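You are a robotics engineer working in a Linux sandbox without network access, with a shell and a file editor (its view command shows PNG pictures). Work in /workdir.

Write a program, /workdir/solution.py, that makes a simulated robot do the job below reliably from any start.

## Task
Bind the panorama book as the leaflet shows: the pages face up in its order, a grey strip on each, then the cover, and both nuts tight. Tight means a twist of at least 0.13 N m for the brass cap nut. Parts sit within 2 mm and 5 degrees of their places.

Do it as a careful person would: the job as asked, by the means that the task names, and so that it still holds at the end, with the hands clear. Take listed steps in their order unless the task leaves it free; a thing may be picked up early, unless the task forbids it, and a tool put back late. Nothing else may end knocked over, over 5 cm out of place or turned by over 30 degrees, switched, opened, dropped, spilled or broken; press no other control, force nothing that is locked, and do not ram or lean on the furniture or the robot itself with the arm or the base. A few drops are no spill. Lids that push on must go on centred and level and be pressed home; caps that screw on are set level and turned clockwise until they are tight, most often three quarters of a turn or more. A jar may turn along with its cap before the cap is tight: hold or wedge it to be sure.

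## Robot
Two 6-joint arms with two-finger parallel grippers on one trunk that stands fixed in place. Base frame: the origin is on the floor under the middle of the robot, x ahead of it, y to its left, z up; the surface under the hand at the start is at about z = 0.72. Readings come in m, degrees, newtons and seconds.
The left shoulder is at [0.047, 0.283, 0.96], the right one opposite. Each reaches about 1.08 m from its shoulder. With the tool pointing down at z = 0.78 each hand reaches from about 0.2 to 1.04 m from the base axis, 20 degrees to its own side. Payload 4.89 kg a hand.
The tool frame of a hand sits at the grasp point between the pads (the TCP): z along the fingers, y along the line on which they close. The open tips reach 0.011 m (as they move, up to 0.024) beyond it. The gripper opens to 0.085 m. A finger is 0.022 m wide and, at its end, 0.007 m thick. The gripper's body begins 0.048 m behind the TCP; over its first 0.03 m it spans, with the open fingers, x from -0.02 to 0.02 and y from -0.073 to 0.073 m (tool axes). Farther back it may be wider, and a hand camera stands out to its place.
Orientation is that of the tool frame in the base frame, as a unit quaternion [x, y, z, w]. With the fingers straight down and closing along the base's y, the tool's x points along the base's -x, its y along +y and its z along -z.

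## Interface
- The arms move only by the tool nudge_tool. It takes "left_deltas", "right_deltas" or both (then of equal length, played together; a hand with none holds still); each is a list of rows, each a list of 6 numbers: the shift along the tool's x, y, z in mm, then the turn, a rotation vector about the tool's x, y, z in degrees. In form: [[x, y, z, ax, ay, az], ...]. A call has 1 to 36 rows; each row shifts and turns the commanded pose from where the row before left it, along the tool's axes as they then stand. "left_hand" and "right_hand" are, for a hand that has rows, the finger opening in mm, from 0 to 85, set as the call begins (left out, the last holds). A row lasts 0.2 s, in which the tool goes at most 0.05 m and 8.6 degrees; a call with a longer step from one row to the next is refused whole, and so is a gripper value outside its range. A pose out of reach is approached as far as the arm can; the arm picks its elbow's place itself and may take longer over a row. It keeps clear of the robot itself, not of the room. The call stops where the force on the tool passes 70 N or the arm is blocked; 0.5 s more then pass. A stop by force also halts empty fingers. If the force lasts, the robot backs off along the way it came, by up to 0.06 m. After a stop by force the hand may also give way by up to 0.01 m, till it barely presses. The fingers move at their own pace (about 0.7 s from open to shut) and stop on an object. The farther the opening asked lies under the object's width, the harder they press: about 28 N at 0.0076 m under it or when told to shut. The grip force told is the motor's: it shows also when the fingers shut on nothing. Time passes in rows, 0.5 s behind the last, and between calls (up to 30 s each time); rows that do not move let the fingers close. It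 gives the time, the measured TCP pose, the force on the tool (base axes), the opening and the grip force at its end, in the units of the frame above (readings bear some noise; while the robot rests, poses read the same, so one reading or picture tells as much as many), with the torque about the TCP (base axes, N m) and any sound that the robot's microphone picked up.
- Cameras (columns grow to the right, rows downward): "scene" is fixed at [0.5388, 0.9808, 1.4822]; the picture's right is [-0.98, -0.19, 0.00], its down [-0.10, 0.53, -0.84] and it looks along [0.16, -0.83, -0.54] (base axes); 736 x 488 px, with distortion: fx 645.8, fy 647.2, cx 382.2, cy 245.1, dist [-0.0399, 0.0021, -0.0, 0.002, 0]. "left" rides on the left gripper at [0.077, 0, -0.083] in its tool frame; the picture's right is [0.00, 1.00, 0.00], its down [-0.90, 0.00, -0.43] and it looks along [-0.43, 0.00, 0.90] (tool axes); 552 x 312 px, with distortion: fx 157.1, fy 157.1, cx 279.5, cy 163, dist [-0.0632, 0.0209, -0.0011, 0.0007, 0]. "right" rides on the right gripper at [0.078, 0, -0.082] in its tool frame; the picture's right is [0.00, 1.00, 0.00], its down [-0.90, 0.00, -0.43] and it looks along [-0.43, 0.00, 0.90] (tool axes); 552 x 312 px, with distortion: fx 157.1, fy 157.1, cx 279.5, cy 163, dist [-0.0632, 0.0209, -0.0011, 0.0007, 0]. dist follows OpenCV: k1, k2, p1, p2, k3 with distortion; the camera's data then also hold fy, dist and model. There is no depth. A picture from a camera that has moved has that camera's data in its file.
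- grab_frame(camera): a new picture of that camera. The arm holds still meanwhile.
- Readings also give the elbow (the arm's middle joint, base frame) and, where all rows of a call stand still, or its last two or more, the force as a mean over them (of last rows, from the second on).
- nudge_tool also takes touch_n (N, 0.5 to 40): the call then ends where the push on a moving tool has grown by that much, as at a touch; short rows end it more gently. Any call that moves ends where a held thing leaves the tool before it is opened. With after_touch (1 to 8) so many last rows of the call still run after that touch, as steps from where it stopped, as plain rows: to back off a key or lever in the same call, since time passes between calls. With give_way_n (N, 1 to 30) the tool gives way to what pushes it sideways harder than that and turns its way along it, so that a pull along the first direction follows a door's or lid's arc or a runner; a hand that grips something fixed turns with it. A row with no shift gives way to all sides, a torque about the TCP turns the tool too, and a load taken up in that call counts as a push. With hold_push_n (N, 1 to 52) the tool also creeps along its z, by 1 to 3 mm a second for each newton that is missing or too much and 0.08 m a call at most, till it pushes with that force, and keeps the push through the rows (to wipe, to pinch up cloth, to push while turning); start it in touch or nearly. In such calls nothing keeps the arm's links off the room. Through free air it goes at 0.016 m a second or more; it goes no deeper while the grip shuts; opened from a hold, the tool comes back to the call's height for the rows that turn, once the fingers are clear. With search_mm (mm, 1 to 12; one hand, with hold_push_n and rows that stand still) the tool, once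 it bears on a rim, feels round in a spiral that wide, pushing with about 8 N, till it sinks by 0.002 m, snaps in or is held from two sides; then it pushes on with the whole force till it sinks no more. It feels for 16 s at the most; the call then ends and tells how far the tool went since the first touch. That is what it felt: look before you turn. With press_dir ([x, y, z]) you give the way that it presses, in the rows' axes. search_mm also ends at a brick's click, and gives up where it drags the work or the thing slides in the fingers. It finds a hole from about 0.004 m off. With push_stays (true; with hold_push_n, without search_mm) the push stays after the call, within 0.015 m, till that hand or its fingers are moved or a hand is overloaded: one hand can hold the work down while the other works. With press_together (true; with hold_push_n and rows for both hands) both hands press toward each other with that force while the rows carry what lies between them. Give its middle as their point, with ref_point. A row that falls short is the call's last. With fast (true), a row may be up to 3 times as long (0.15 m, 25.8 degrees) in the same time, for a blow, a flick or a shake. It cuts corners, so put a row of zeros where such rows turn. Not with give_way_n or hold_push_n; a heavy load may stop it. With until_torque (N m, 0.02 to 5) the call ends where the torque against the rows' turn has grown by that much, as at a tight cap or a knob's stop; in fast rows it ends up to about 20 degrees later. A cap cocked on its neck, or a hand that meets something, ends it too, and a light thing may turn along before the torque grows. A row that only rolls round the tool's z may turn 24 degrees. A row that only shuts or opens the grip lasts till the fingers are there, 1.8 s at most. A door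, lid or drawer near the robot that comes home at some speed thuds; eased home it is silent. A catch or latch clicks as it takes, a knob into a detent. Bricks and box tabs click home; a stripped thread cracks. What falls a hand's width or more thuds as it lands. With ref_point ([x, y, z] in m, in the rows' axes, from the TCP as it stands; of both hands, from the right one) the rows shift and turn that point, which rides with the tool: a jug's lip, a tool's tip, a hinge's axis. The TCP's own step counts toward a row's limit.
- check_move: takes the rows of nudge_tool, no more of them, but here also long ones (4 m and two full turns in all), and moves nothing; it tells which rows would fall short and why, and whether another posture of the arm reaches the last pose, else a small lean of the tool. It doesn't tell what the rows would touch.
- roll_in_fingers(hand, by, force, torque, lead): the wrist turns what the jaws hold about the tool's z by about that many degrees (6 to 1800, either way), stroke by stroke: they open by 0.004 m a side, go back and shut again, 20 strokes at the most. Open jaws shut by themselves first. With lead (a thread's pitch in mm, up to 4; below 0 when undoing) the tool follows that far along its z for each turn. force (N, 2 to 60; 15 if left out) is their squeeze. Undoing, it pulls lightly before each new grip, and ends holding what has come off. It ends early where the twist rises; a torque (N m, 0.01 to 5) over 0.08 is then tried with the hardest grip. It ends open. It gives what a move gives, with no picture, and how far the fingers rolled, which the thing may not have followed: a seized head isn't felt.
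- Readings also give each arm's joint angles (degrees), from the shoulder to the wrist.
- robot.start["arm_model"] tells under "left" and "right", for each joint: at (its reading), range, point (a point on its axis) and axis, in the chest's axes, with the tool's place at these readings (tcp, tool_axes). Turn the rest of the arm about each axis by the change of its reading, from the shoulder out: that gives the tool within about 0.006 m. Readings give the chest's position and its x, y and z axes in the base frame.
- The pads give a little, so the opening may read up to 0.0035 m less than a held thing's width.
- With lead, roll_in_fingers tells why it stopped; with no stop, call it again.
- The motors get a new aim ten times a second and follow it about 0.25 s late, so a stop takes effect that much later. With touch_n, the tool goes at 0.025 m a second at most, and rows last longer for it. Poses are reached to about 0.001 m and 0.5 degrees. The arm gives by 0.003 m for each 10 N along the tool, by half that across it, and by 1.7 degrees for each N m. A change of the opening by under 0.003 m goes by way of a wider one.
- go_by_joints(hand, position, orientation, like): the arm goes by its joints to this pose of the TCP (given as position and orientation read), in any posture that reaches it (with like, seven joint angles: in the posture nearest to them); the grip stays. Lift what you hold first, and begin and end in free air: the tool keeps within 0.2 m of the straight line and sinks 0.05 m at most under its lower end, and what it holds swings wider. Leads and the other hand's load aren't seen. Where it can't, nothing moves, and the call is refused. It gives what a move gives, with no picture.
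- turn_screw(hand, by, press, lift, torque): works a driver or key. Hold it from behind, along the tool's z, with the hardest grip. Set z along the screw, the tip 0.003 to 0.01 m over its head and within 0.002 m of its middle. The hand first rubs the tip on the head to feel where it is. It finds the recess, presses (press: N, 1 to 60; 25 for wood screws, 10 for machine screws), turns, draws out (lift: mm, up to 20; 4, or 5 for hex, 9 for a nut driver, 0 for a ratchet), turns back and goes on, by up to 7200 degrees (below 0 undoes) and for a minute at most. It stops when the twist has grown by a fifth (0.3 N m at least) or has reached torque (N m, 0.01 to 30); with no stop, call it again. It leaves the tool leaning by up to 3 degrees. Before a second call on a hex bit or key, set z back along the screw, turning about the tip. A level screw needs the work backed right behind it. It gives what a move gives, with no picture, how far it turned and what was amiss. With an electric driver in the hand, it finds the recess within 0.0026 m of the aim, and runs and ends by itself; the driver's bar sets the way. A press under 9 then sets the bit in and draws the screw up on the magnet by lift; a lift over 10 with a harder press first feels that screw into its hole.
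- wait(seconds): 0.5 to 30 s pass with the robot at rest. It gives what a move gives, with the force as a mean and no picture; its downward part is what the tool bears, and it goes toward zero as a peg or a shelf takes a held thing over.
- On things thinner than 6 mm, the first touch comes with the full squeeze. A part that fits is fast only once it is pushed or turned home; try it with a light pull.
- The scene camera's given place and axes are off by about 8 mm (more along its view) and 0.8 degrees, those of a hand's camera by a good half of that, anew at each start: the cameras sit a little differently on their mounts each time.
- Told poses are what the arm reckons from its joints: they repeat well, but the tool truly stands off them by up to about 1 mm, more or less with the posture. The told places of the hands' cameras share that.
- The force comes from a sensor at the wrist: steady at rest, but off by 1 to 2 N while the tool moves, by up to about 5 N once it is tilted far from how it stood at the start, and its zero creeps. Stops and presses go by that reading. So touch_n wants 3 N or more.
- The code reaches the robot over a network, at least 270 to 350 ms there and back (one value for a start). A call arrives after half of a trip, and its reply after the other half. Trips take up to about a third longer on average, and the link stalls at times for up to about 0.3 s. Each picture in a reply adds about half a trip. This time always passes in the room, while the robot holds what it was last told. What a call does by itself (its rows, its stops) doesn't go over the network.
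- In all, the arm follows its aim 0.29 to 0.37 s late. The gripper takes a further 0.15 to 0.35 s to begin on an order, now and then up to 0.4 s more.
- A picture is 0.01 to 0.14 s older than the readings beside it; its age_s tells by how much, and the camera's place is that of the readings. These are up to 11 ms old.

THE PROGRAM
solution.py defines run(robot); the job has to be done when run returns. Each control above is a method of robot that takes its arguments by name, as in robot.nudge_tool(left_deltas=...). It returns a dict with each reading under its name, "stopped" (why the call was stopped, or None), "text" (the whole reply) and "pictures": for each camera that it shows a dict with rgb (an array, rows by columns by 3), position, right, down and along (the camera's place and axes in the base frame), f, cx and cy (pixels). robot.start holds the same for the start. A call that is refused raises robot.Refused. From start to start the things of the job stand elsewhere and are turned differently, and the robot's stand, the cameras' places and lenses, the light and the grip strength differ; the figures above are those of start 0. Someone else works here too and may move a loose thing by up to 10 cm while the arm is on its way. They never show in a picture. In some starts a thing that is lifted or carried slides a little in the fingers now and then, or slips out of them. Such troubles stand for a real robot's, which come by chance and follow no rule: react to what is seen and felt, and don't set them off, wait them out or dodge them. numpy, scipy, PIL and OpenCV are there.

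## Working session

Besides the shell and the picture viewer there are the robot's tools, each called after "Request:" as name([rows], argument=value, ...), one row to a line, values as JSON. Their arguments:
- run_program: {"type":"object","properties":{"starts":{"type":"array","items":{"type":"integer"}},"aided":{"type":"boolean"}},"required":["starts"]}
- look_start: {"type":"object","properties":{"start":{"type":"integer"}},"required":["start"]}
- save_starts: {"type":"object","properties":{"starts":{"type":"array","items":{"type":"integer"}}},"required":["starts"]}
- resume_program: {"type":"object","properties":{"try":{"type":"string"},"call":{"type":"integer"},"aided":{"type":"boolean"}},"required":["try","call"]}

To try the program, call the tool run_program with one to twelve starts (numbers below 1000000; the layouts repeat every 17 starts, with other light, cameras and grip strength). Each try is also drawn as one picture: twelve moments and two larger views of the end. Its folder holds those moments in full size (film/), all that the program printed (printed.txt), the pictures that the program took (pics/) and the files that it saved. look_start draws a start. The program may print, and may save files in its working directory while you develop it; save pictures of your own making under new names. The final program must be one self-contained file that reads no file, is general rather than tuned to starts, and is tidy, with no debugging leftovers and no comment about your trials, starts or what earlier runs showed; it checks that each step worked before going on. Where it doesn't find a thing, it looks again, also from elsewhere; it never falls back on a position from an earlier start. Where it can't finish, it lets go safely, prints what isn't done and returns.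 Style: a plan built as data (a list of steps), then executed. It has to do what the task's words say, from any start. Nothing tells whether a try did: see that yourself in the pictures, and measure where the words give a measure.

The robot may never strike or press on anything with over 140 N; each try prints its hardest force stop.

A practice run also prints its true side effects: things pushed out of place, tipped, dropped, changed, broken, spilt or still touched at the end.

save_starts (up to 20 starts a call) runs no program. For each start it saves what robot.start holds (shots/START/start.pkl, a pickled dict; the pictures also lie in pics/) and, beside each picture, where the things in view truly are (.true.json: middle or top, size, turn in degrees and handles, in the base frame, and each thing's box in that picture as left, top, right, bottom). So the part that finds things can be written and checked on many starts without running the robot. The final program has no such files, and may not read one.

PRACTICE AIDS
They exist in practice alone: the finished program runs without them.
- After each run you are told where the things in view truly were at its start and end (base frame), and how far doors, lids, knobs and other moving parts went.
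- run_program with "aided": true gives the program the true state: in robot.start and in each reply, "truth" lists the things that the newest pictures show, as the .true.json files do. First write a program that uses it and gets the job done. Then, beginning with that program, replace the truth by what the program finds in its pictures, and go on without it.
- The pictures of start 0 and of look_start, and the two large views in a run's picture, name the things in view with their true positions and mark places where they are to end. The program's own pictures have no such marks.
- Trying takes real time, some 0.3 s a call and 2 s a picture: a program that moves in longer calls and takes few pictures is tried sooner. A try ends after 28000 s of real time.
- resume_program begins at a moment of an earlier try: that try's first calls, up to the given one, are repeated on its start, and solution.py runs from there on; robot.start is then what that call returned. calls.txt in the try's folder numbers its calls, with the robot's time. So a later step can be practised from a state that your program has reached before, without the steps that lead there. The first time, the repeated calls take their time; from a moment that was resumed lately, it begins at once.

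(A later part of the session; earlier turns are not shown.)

View /workdir/v/a.png

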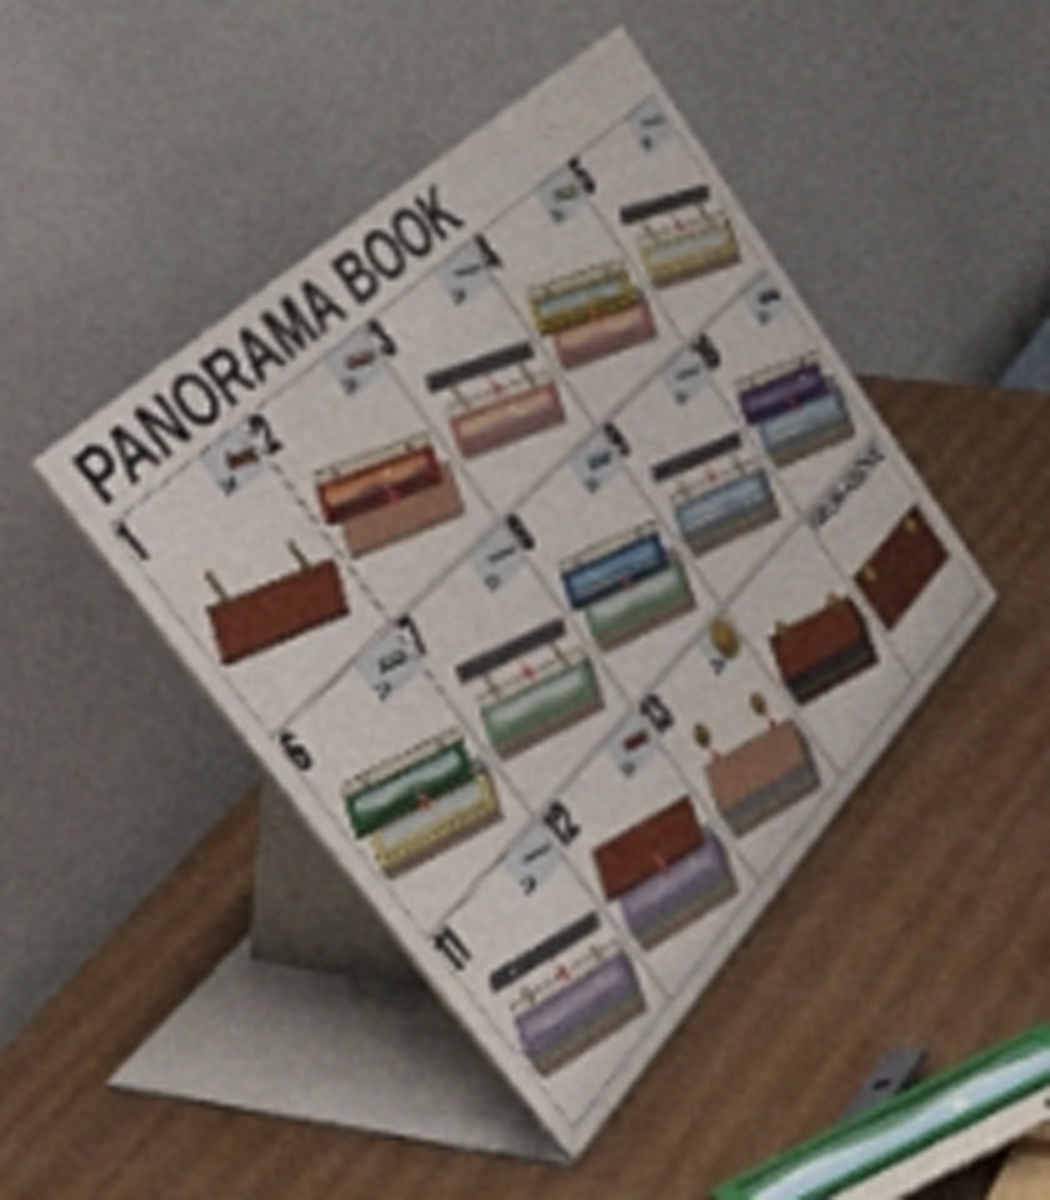

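View /workdir/v/b.png

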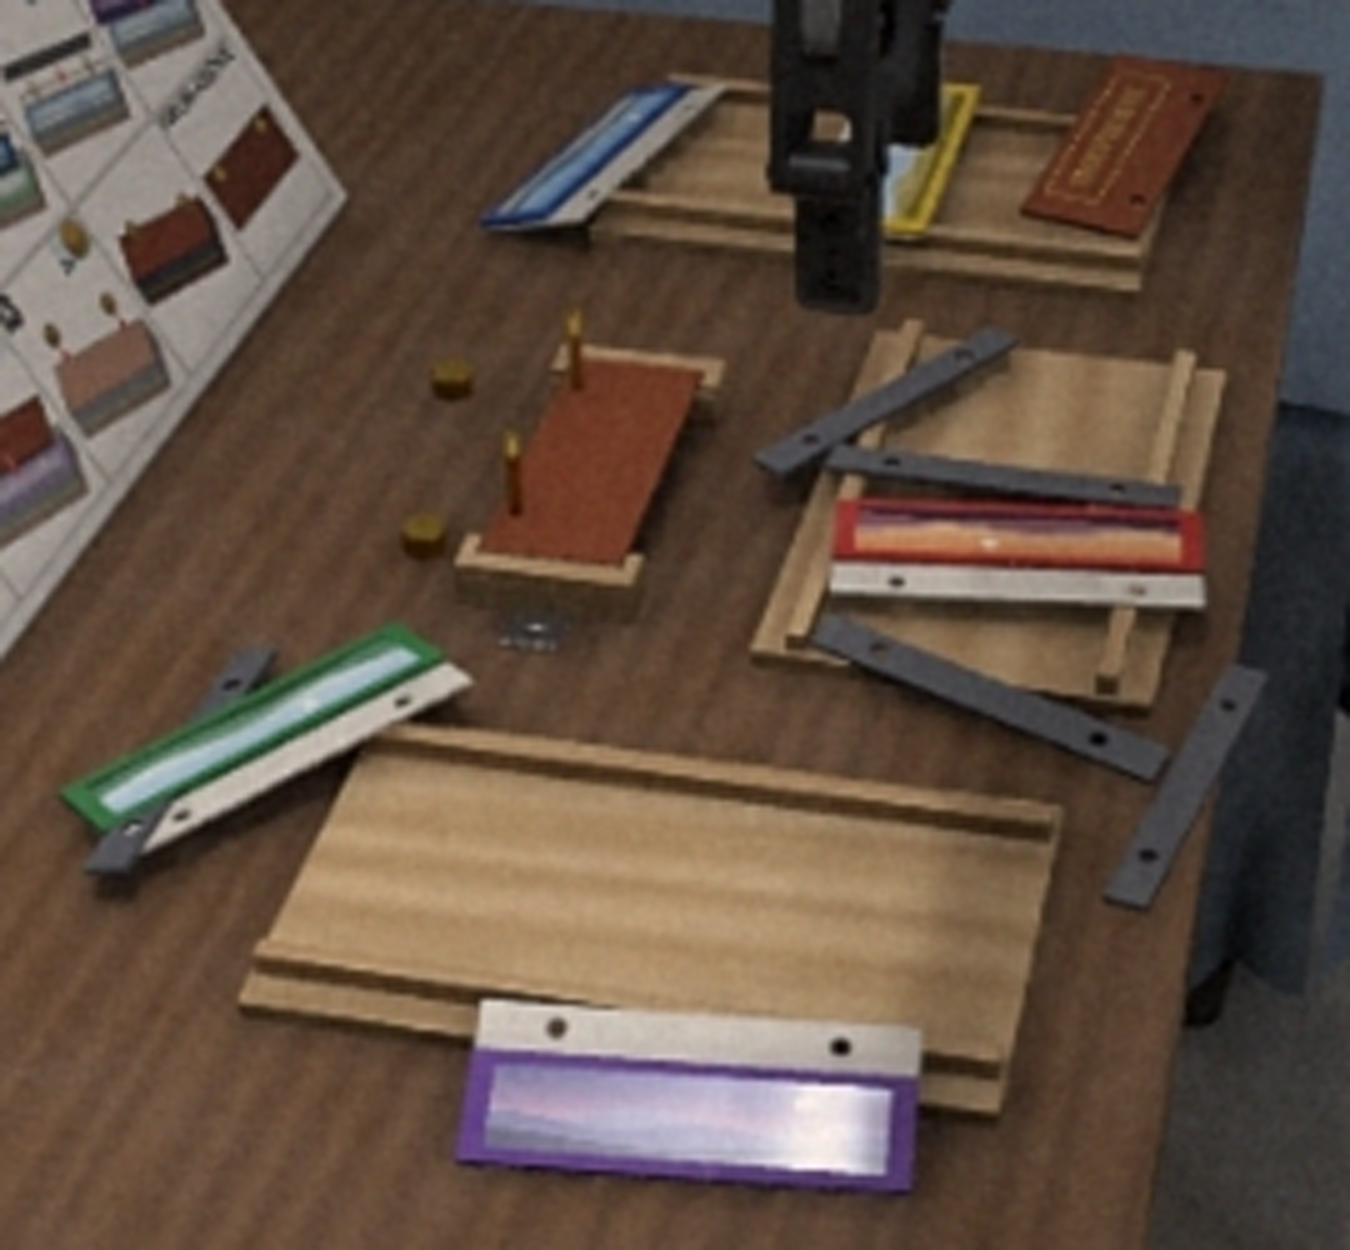

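View /workdir/v/sc0.png

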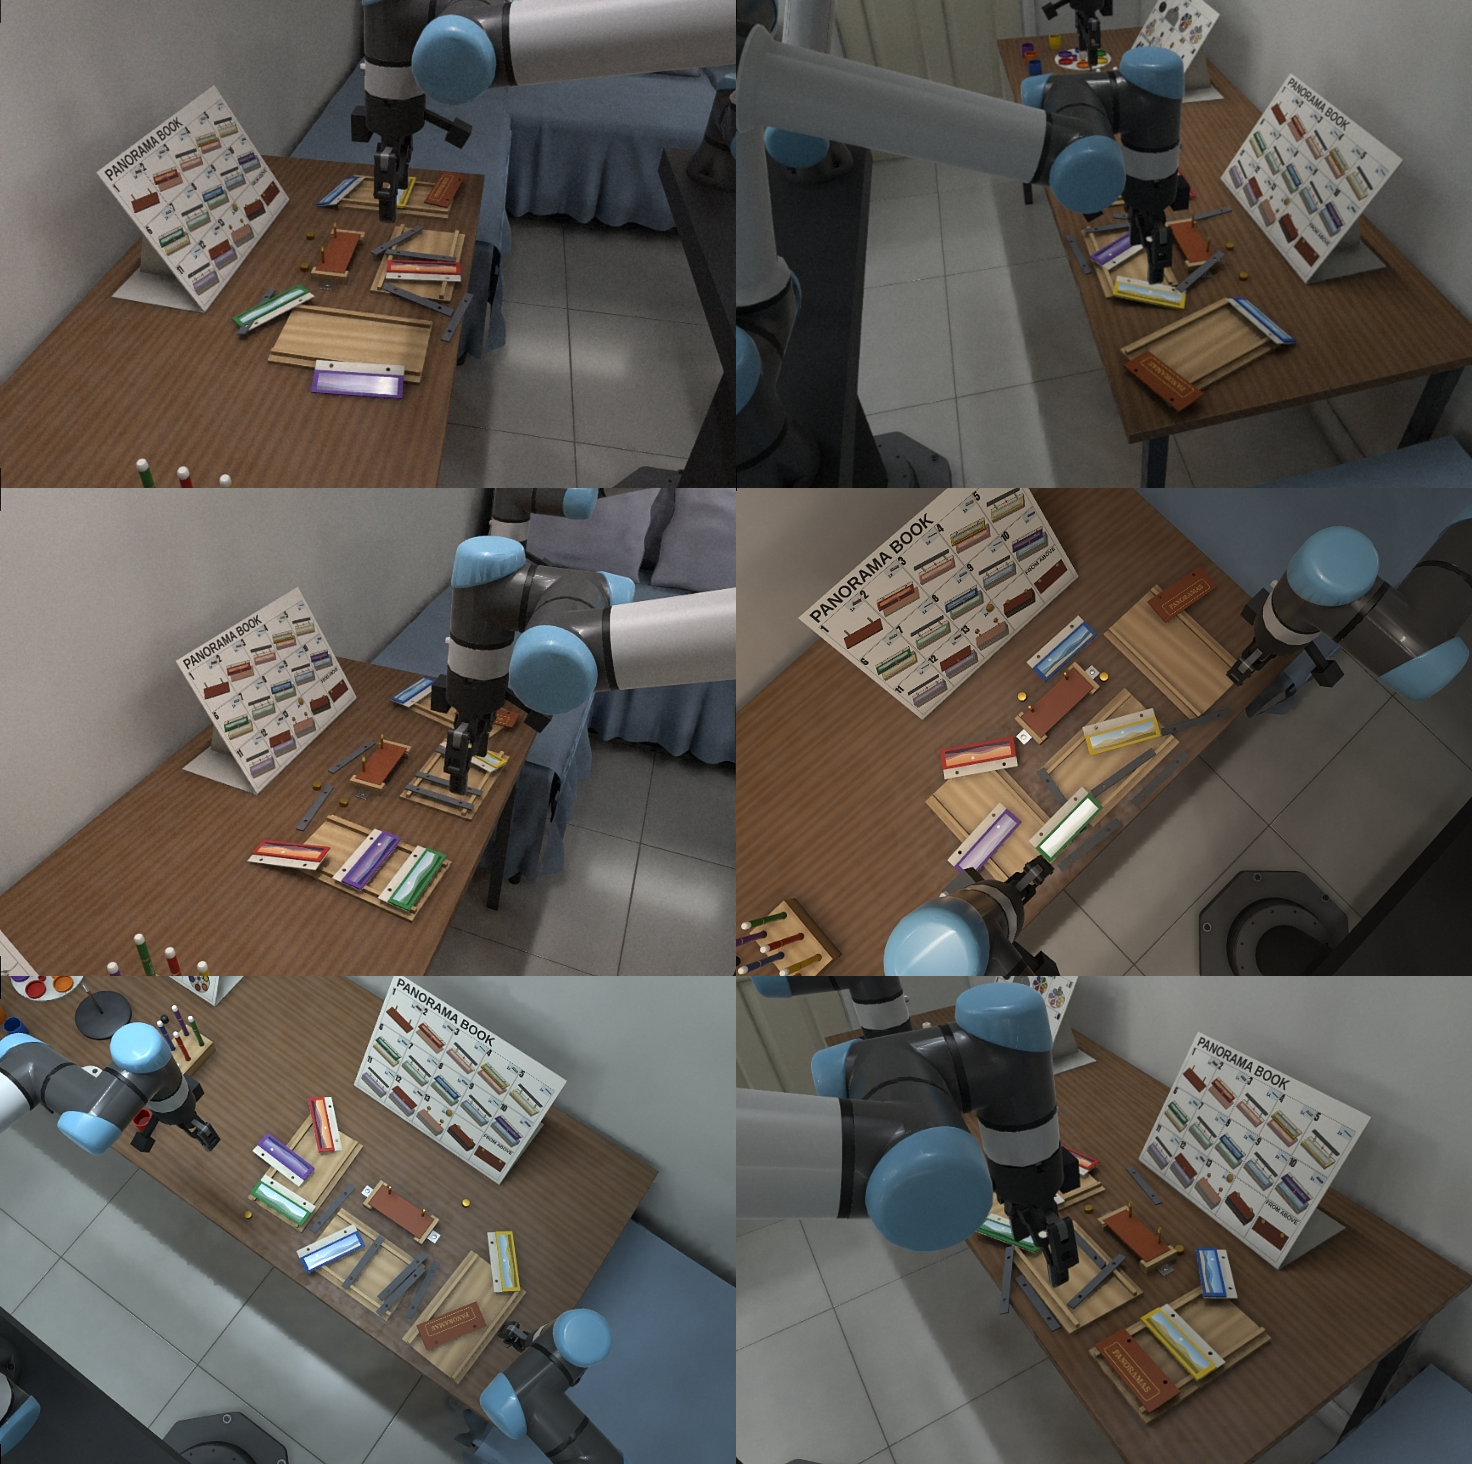

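View /workdir/v/sc1.png

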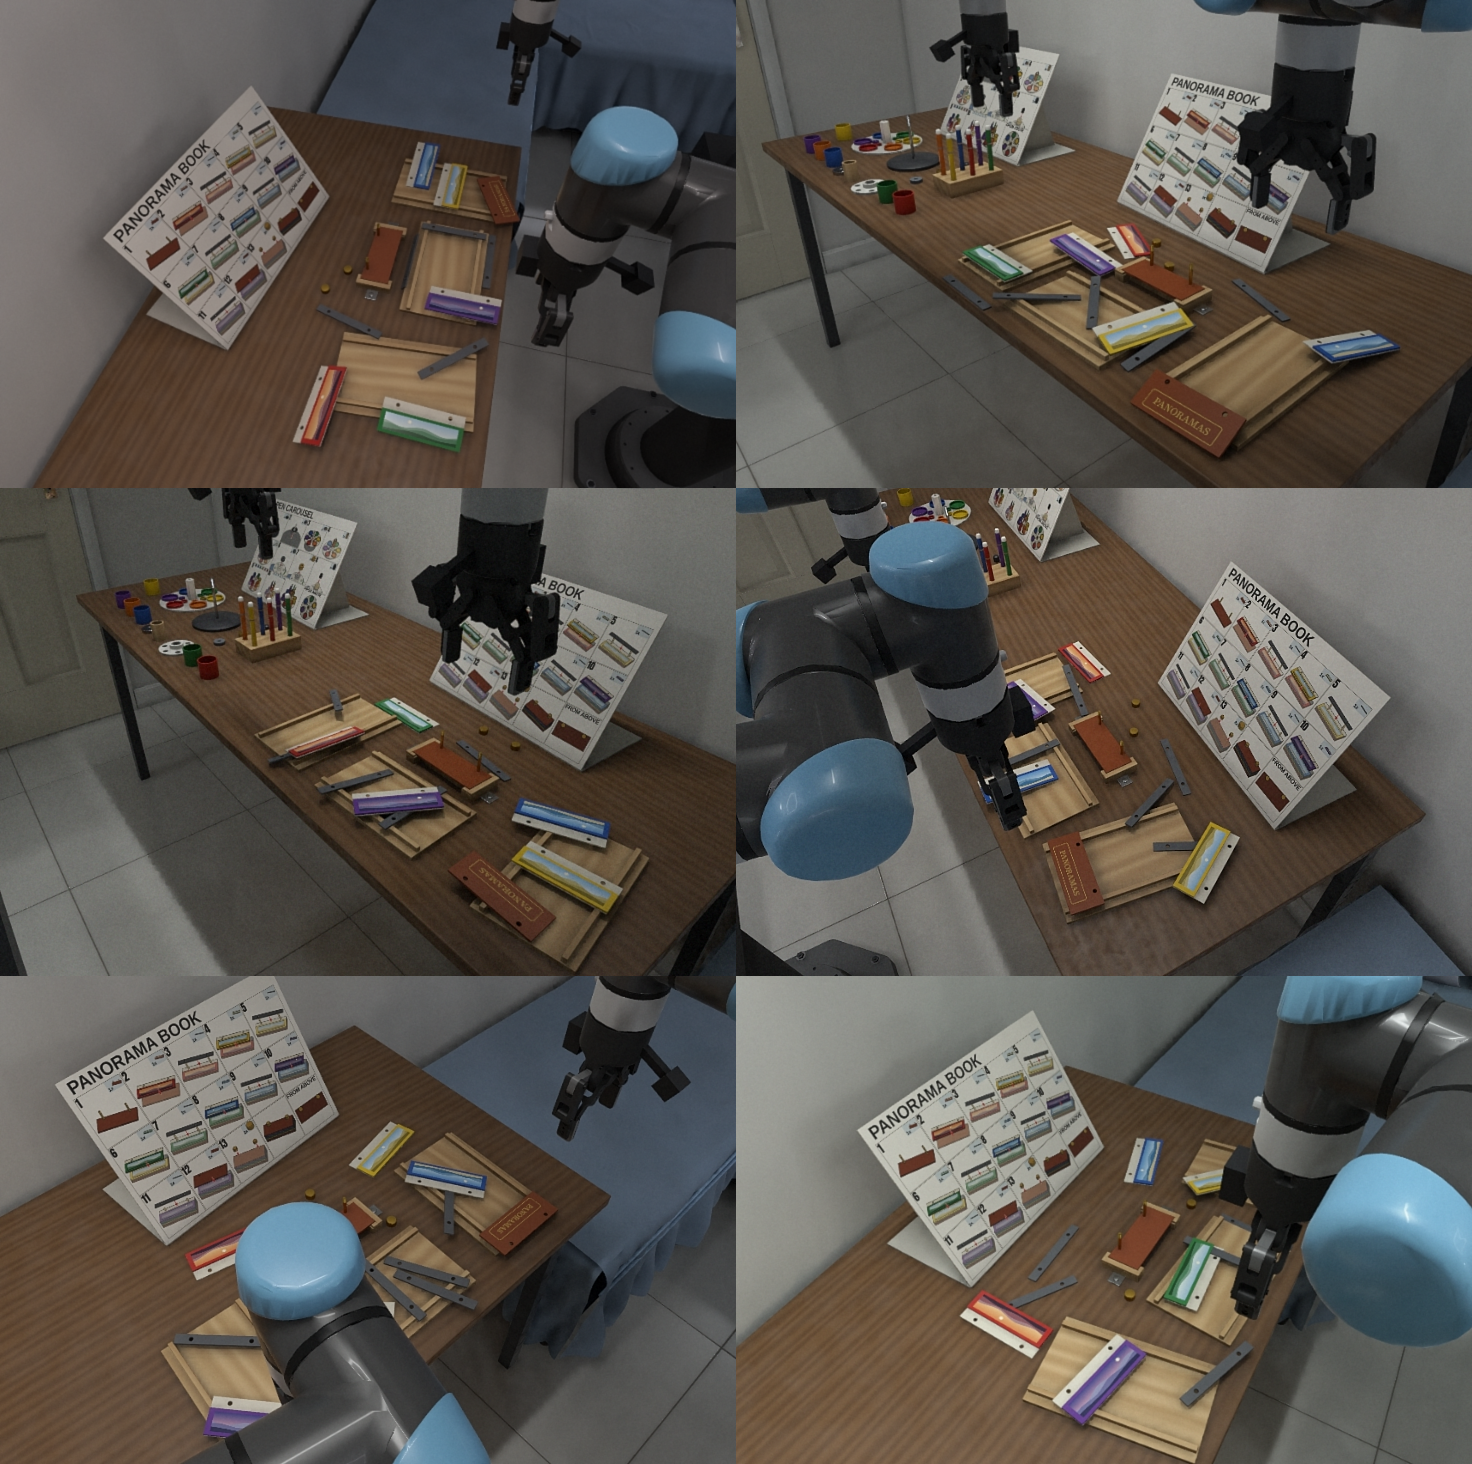

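View /workdir/v/sc2.png

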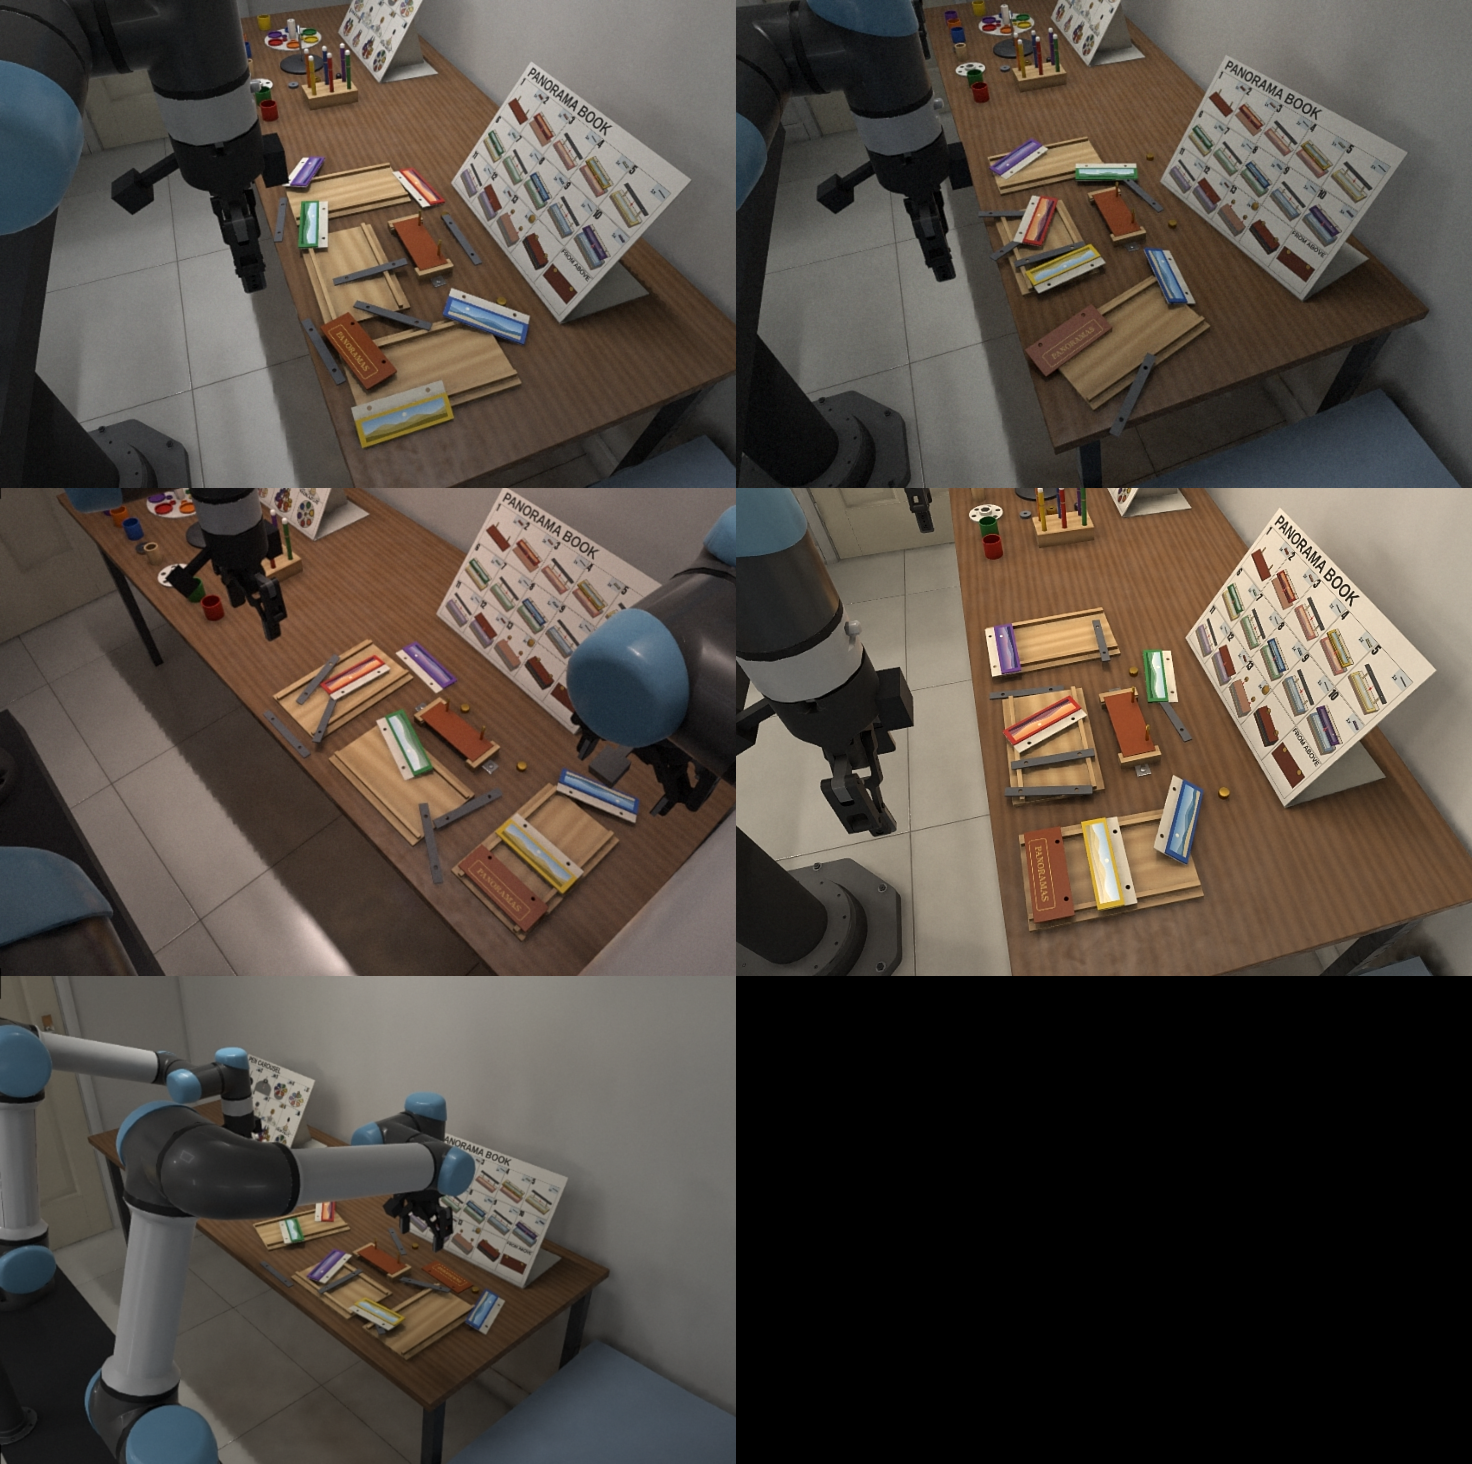

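```bash
cd /workdir; cat > solution.py <<'EOF'
import numpy as np, time, pickle
from scipy.spatial.transform import Rotation as Ro
def down(yaw):
    return Ro.from_euler('z',yaw,degrees=True).as_matrix()@np.diag([-1.,1,-1])
def rows(p0,R0,p1,R1,step=0.045,ang=8.0):
    rv=Ro.from_matrix(R0.T@R1).as_rotvec()
    n=max(1,int(np.ceil(max(np.linalg.norm(p1-p0)/step,np.degrees(np.linalg.norm(rv))/ang))))
    out=[];R=R0
    for i in range(n):
        out.append(list(R.T@(p1-p0)/n*1000)+list(np.degrees(rv/n)))
        R=R@Ro.from_rotvec(rv/n).as_matrix()
    return [[float(v) for v in r] for r in out]
def run(robot):
    st=[robot.start]; log=[]
    def pose(h): return np.array(st[0][h+'_position']),Ro.from_quat(st[0][h+'_orientation']).as_matrix()
    def go(h,p,yaw,**k):
        t=time.time()
        st[0]=robot.nudge_tool(**{h+'_deltas':rows(*pose(h),np.array(p),down(yaw))},**k)
        print('GO',h,p,yaw,round(time.time()-t,2),list(st[0]['pictures']) if 'pictures' in st[0] else None,st[0][h+'_position'],st[0][h+'_orientation'],st[0]['t'],st[0]['stopped'])
    def look(h):
        t=time.time()
        r=robot.grab_frame(camera=h); print('look',round(time.time()-t,2),list(r)); log.append((h,r))
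    print(dir(robot))
    go('right',[0.75,-0.2,0.92],0); print(st[0]['text']); look('right'); print(log[-1][1]['text']); print(log[-1][1].get('truth'))
    go('left',[0.6,0.45,0.95],0)
    go('right',[0.82,-0.06,0.85],0); look('right')
    go('right',[0.82,-0.06,0.80],90); look('right')
    go('right',[0.82,-0.06,0.80],90,right_hand=20); look('right')
    go('right',[0.82,-0.06,0.80],0,right_hand=0); look('right')
    go('right',[0.82,-0.06,0.80],-90,right_hand=60); look('right')
    go('right',[0.70,-0.06,0.80],0,right_hand=85); look('right')
    go('right',[0.90,-0.30,0.80],75); look('right')
    go('right',[0.67,-0.35,0.80],75); look('right')
    go('right',[0.92,-0.115,0.78],0); look('right')
    print(robot.check_move(right_deltas=rows(*pose('right'),np.array([1.02,0.0,0.74]),down(0)))['text'])
    pickle.dump(log,open('log.pkl','wb'))
EOF
```

```text
(no output)
```

Request:
run_program(starts=[0], aided=true)

```text
start 0: the program ran to its end; ended at 34 s after 22 calls; force stops 0; side effects: none; picture: runs/003_start0/film.png
truly, at the start (base frame, m): red album page middle [0.666, -0.019, 0.74], turned 8.0 degrees; spacer strip middle [0.666, 0.055, 0.728], turned -18.0 degrees; yellow album page middle [0.768, -0.318, 0.74], turned -91.0 degrees; spacer strip middle [0.94, 0.146, 0.729], turned -92.0 degrees; green album page middle [0.912, 0.135, 0.734], turned 49.0 degrees; spacer strip middle [0.679, -0.068, 0.739], turned -1.0 degrees; blue album page middle [0.903, -0.306, 0.733], turned 75.0 degrees; spacer strip middle [0.589, 0.082, 0.722], turned 78.0 degrees; purple album page middle [0.724, 0.275, 0.732], turned -174.0 degrees; spacer strip middle [0.733, -0.116, 0.739], turned -124.0 degrees; front album cover middle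 [0.665, -0.355, 0.737], turned 79.0 degrees; brass cap nut middle [0.92, -0.115, 0.726], turned -41.0 degrees; brass cap nut middle [0.898, -0.004, 0.726], turned 76.0 degrees; page rest middle [0.755, 0.185, 0.728], turned -90.0 degrees; cover rest middle [0.768, -0.318, 0.728], turned -91.0 degrees; strip rest middle [0.679, -0.068, 0.728], turned -1.0 degrees
truly, at the end (base frame, m): red album page middle [0.666, -0.019, 0.74], turned 8.0 degrees; spacer strip middle [0.666, 0.055, 0.728], turned -18.0 degrees; yellow album page middle [0.768, -0.318, 0.74], turned -91.0 degrees; spacer strip middle [0.94, 0.146, 0.729], turned -92.0 degrees; green album page middle [0.912, 0.135, 0.734], turned 49.0 degrees; spacer strip middle [0.679, -0.068, 0.739], turned -1.0 degrees; blue album page middle [0.903, -0.306, 0.733], turned 75.0 degrees; spacer strip middle [0.589, 0.082, 0.722], turned 78.0 degrees; purple album page middle [0.724, 0.275, 0.732], turned -174.0 degrees; spacer strip middle [0.733, -0.116, 0.739], turned -124.0 degrees; front album cover middle [0.665, -0.355, 0.737], turned 79.0 degrees; brass cap nut middle [0.92, -0.115, 0.726], turned -41.0 degrees; brass cap nut middle [0.898, -0.004, 0.726], turned 76.0 degrees; back album cover middle [0.84, -0.05, 0.757], turned -90.0 degrees; album leaflet middle [1.12, -0.051, 0.853], turned -93.0 degrees; red clip cup middle [0.67, 0.56, 0.741], turned -90.0 degrees
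04], 'yaw': 79.0, 'tilt': 6, 'foot_top_z': [0.728, 0.747]}, {'name': 'brass cap nut', 'centre': [0.92, -0.115, 0.726], 'size': [0.018, 0.018, 0.012], 'yaw': -41.0, 'tilt': 0, 'foot_top_z': [0.72, 0.731]}, {'name': 'brass cap nut', 'centre': [0.898, -0.004, 0.726], 'size': [0.018, 0.018, 0.012], 'yaw': 76.0, 'tilt': 0, 'foot_top_z': [0.72, 0.731]}, {'name': 'cover rest', 'centre': [0.768, -0.318, 0.728], 'size': [0.15, 0.25, 0.017], 'yaw': -91.0, 'tilt': 0, 'foot_top_z': [0.72, 0.737]}, {'name': 'strip rest', 'centre': [0.679, -0.068, 0.728], 'size': [0.15, 0.23, 0.017], 'yaw': -1.0, 'tilt': 0, 'foot_top_z': [0.72, 0.737]}, {'name': 'back album cover', 'centre': [0.84, -0.05, 0.757], 'size': [0.14, 0.056, 0.043], 'yaw': -90.0, 'tilt': 0, 'foot_top_z': [0.736, 0.779]}]
GO left [0.6, 0.45, 0.95] 0 1.4 [] [0.5995, 0.4501, 0.9497] [0.001, 1.0, -0.002, 0.0] 4.2 None
GO right [0.82, -0.06, 0.85] 0 1.02 [] [0.82, -0.06, 0.8491] [0.0, 1.0, -0.001, -0.001] 6.0 None
look 1.03 ['stopped', 'text', 'taken', 'truth', 'pictures']
GO right [0.82, -0.06, 0.8] 90 1.82 [] [0.8201, -0.0604, 0.8002] [-0.707, 0.707, 0.0, 0.0] 9.8 None
look 0.68 ['stopped', 'text', 'taken', 'truth', 'pictures']
GO right [0.82, -0.06, 0.8] 90 1.23 [] [0.8201, -0.0603, 0.8004] [-0.706, 0.708, 0.0, 0.001] 12.2 None
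look 0.94 ['stopped', 'text', 'taken', 'truth', 'pictures']
GO right [0.82, -0.06, 0.8] 0 1.92 [] [0.82, -0.06, 0.8005] [0.0, 1.0, -0.002, 0.001] 16.0 None
look 0.6 ['stopped', 'text', 'taken', 'truth', 'pictures']
GO right [0.82, -0.06, 0.8] -90 1.61 [] [0.8198, -0.0596, 0.8006] [0.706, 0.708, 0.0, 0.0] 19.8 None
look 1.1 ['stopped', 'text', 'taken', 'truth', 'pictures']
GO right [0.7, -0.06, 0.8] 0 1.56 [] [0.7, -0.0597, 0.8009] [-0.002, 1.0, 0.004, 0.001] 23.6 None
look 0.61 ['stopped', 'text', 'taken', 'truth', 'pictures']
GO right [0.9, -0.3, 0.8] 75 1.42 [] [0.8989, -0.3013, 0.8004] [-0.608, 0.794, 0.003, -0.002] 26.9 None
look 1.08 ['stopped', 'text', 'taken', 'truth', 'pictures']
GO right [0.67, -0.35, 0.8] 75 1.17 [] [0.6702, -0.3499, 0.7986] [-0.607, 0.795, -0.003, -0.002] 29.7 None
look 0.68 ['stopped', 'text', 'taken', 'truth', 'pictures']
GO right [0.92, -0.115, 0.78] 0 1.56 [] [0.9192, -0.1137, 0.7816] [0.001, 1.0, -0.001, 0.001] 33.1 None
look 0.98 ['stopped', 'text', 'taken', 'truth', 'pictures']
right hand would fall short: row 1, 2, 3, 4 (row 1: joint 3 at its end (1 is at the shoulder); short by 0.022 m and 0.0 degrees; no clear posture reaches the last pose from here)
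```

```bash
cd /workdir; ls -R runs/003_start0; head -c 2500 runs/003_start0/printed.txt; cat runs/003_start0/calls.txt | cut -c1-200 | head; python3 -c "
import cv2,numpy as np,glob
fs=sorted(glob.glob('runs/003_start0/pics/*right.png'))[1:]
ims=[cv2.resize(cv2.imread(f),None,fx=1.7,fy=1.7,interpolation=cv2.INTER_CUBIC) for f in fs]
print(fs)
cv2.imwrite('v/a.png',np.vstack([np.hstack(ims[j:j+2]) for j in (0,2,4)]))
cv2.imwrite('v/b.png',np.vstack([np.hstack(ims[j:j+2]) for j in (6,8)]))
"
```

```text
runs/003_start0:
calls.txt
film
film.png
log.pkl
pics
printed.txt
solution.py

runs/003_start0/film:
00_0s.png
01_6s.png
02_6s.png
03_12s.png
04_12s.png
05_20s.png
06_20s.png
07_27s.png
08_27s.png
09_33s.png
10_33s.png
11_34s.png

runs/003_start0/pics:
000_left.json
000_left.png
000_right.json
000_right.png
000_scene.json
000_scene.png
002_right.json
002_right.png
006_right.json
006_right.png
008_right.json
008_right.png
011_right.json
011_right.png
013_right.json
013_right.png
016_right.json
016_right.png
018_right.json
018_right.png
021_right.json
021_right.png
023_right.json
023_right.png
026_right.json
026_right.png
['Refused', '__class__', '__delattr__', '__dict__', '__dir__', '__doc__', '__eq__', '__firstlineno__', '__format__', '__ge__', '__getattr__', '__getattribute__', '__getstate__', '__gt__', '__hash__', '__init__', '__init_subclass__', '__le__', '__lt__', '__module__', '__ne__', '__new__', '__reduce__', '__reduce_ex__', '__repr__', '__setattr__', '__sizeof__', '__static_attributes__', '__str__', '__subclasshook__', '__weakref__', '_answer', '_n', 'start']
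GO right [0.75, -0.2, 0.92] 0 1.18 [] [0.7498, -0.1995, 0.9199] [0.0, 1.0, -0.001, -0.002] 1.6 None
t: 1.6
left_position: [0.6792, 0.2255, 1.0321]
left_orientation: [0.0, 1.0, 0.0, 0.0]
left_wrist_force: [0.1, 0.0, -0.1]
left_ft_torque: [0.02, 0.03, 0.01]
left_gripper_width: 0.0851
left_grip_force: 0.1
left_joint angles: [5.5, 21.0, 0.0, 81.2, 102.2, 90.0, 5.5]
left_elbow: [0.2111, 0.398, 1.3572]
right_position: [0.7498, -0.1995, 0.9199]
right_orientation: [0.0, 1.0, -0.001, -0.002]
right_wrist_force: [0.2, -0.5, -0.6]
right_ft_torque: [0.07, 0.02, 0.01]
right_gripper_width: 0.0851
right_grip_force: 0.3
right_joint angles: [7.1, 35.7, 0.0, 75.7, 111.2, 90.1, 7.1]
right_elbow: [0.3052, -0.3819, 1.305]
right joints allow a turn about the tool's z of: [160.0, -180.0]
chest position: [-0.0003, 0.0001, 0.9598]
chest axes: [[1.0, 0.0002, 0.0001], [-0.0002, 1.0, -0.0001], [-0.0001, 0.0001, 1.0]]
look 0.84 ['stopped', 'text', 'taken', 'truth', 'pictures']
taken
[{'name': 'red album page', 'centre': [0.666, -0.019, 0.74], 'size': [0.14, 0.056, 0.006], 'yaw': 8.0, 'tilt': 0, 'foot_top_z': [0.737, 0.742]}, {'name': 'spacer strip', 'centre': [0.666, 0.055, 0.728], 'size': [0.14, 0.016, 0.004], 'yaw': -18.0, 'tilt': 12, 'foot_top_z': [0.72, 0.736]}, {'name': 'yellow album page', 'centre': [0.768, -0.318, 0.74], 'size': [0.14, 0.056, 0.006], 'yaw': -91.0, 'tilt': 0, 'foot_top_z': [0.737, 0.742]}, {'name': 'spacer strip', 'centre': [0.94, 0.146, 0.729], 'size': [0.14, 0.016, 0.004], 'yaw': -92.0, 'tilt': 13, 'foot_top_z': [0.72, 0.738]}, {'name': 'green album page', 'centre': [0.912, 0.135, 0.734], 'size': [0.14, 0.056, 0.006], 'yaw': 49.0, 'tilt': 13, 'foot_top_z': [0.72, 0.747]}, {'name': 'spacer strip', 'centre': [0.679, -0.068, 0.739], 'size': [0.14, 0.016, 0.004], 'yaw': -1.0, 'tilt':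 0, 'foot_top_z': [0.737, 0.74]}, {'name': 'blue album page', 'centre': [0.903, -0.306, 0.733], 'size': [0.14, 0.056, 0.006], 'yaw': 75.0, 'tilt': 20, 'foot_top_z': [0.72, 0.746]}, {'name': 'spacer strip', 'centre': [0.589, 0.082, 0.722],1 1.6 s nudge_tool
2 1.9 s grab_frame
3 4.2 s nudge_tool
4 6.0 s nudge_tool
5 6.3 s grab_frame
6 9.8 s nudge_tool
7 10.1 s grab_frame
8 12.2 s nudge_tool
9 12.5 s grab_frame
10 16.0 s nudge_tool
['runs/003_start0/pics/002_right.png', 'runs/003_start0/pics/006_right.png', 'runs/003_start0/pics/008_right.png', 'runs/003_start0/pics/011_right.png', 'runs/003_start0/pics/013_right.png', 'runs/003_start0/pics/016_right.png', 'runs/003_start0/pics/018_right.png', 'runs/003_start0/pics/021_right.png', 'runs/003_start0/pics/023_right.png', 'runs/003_start0/pics/026_right.png']
```

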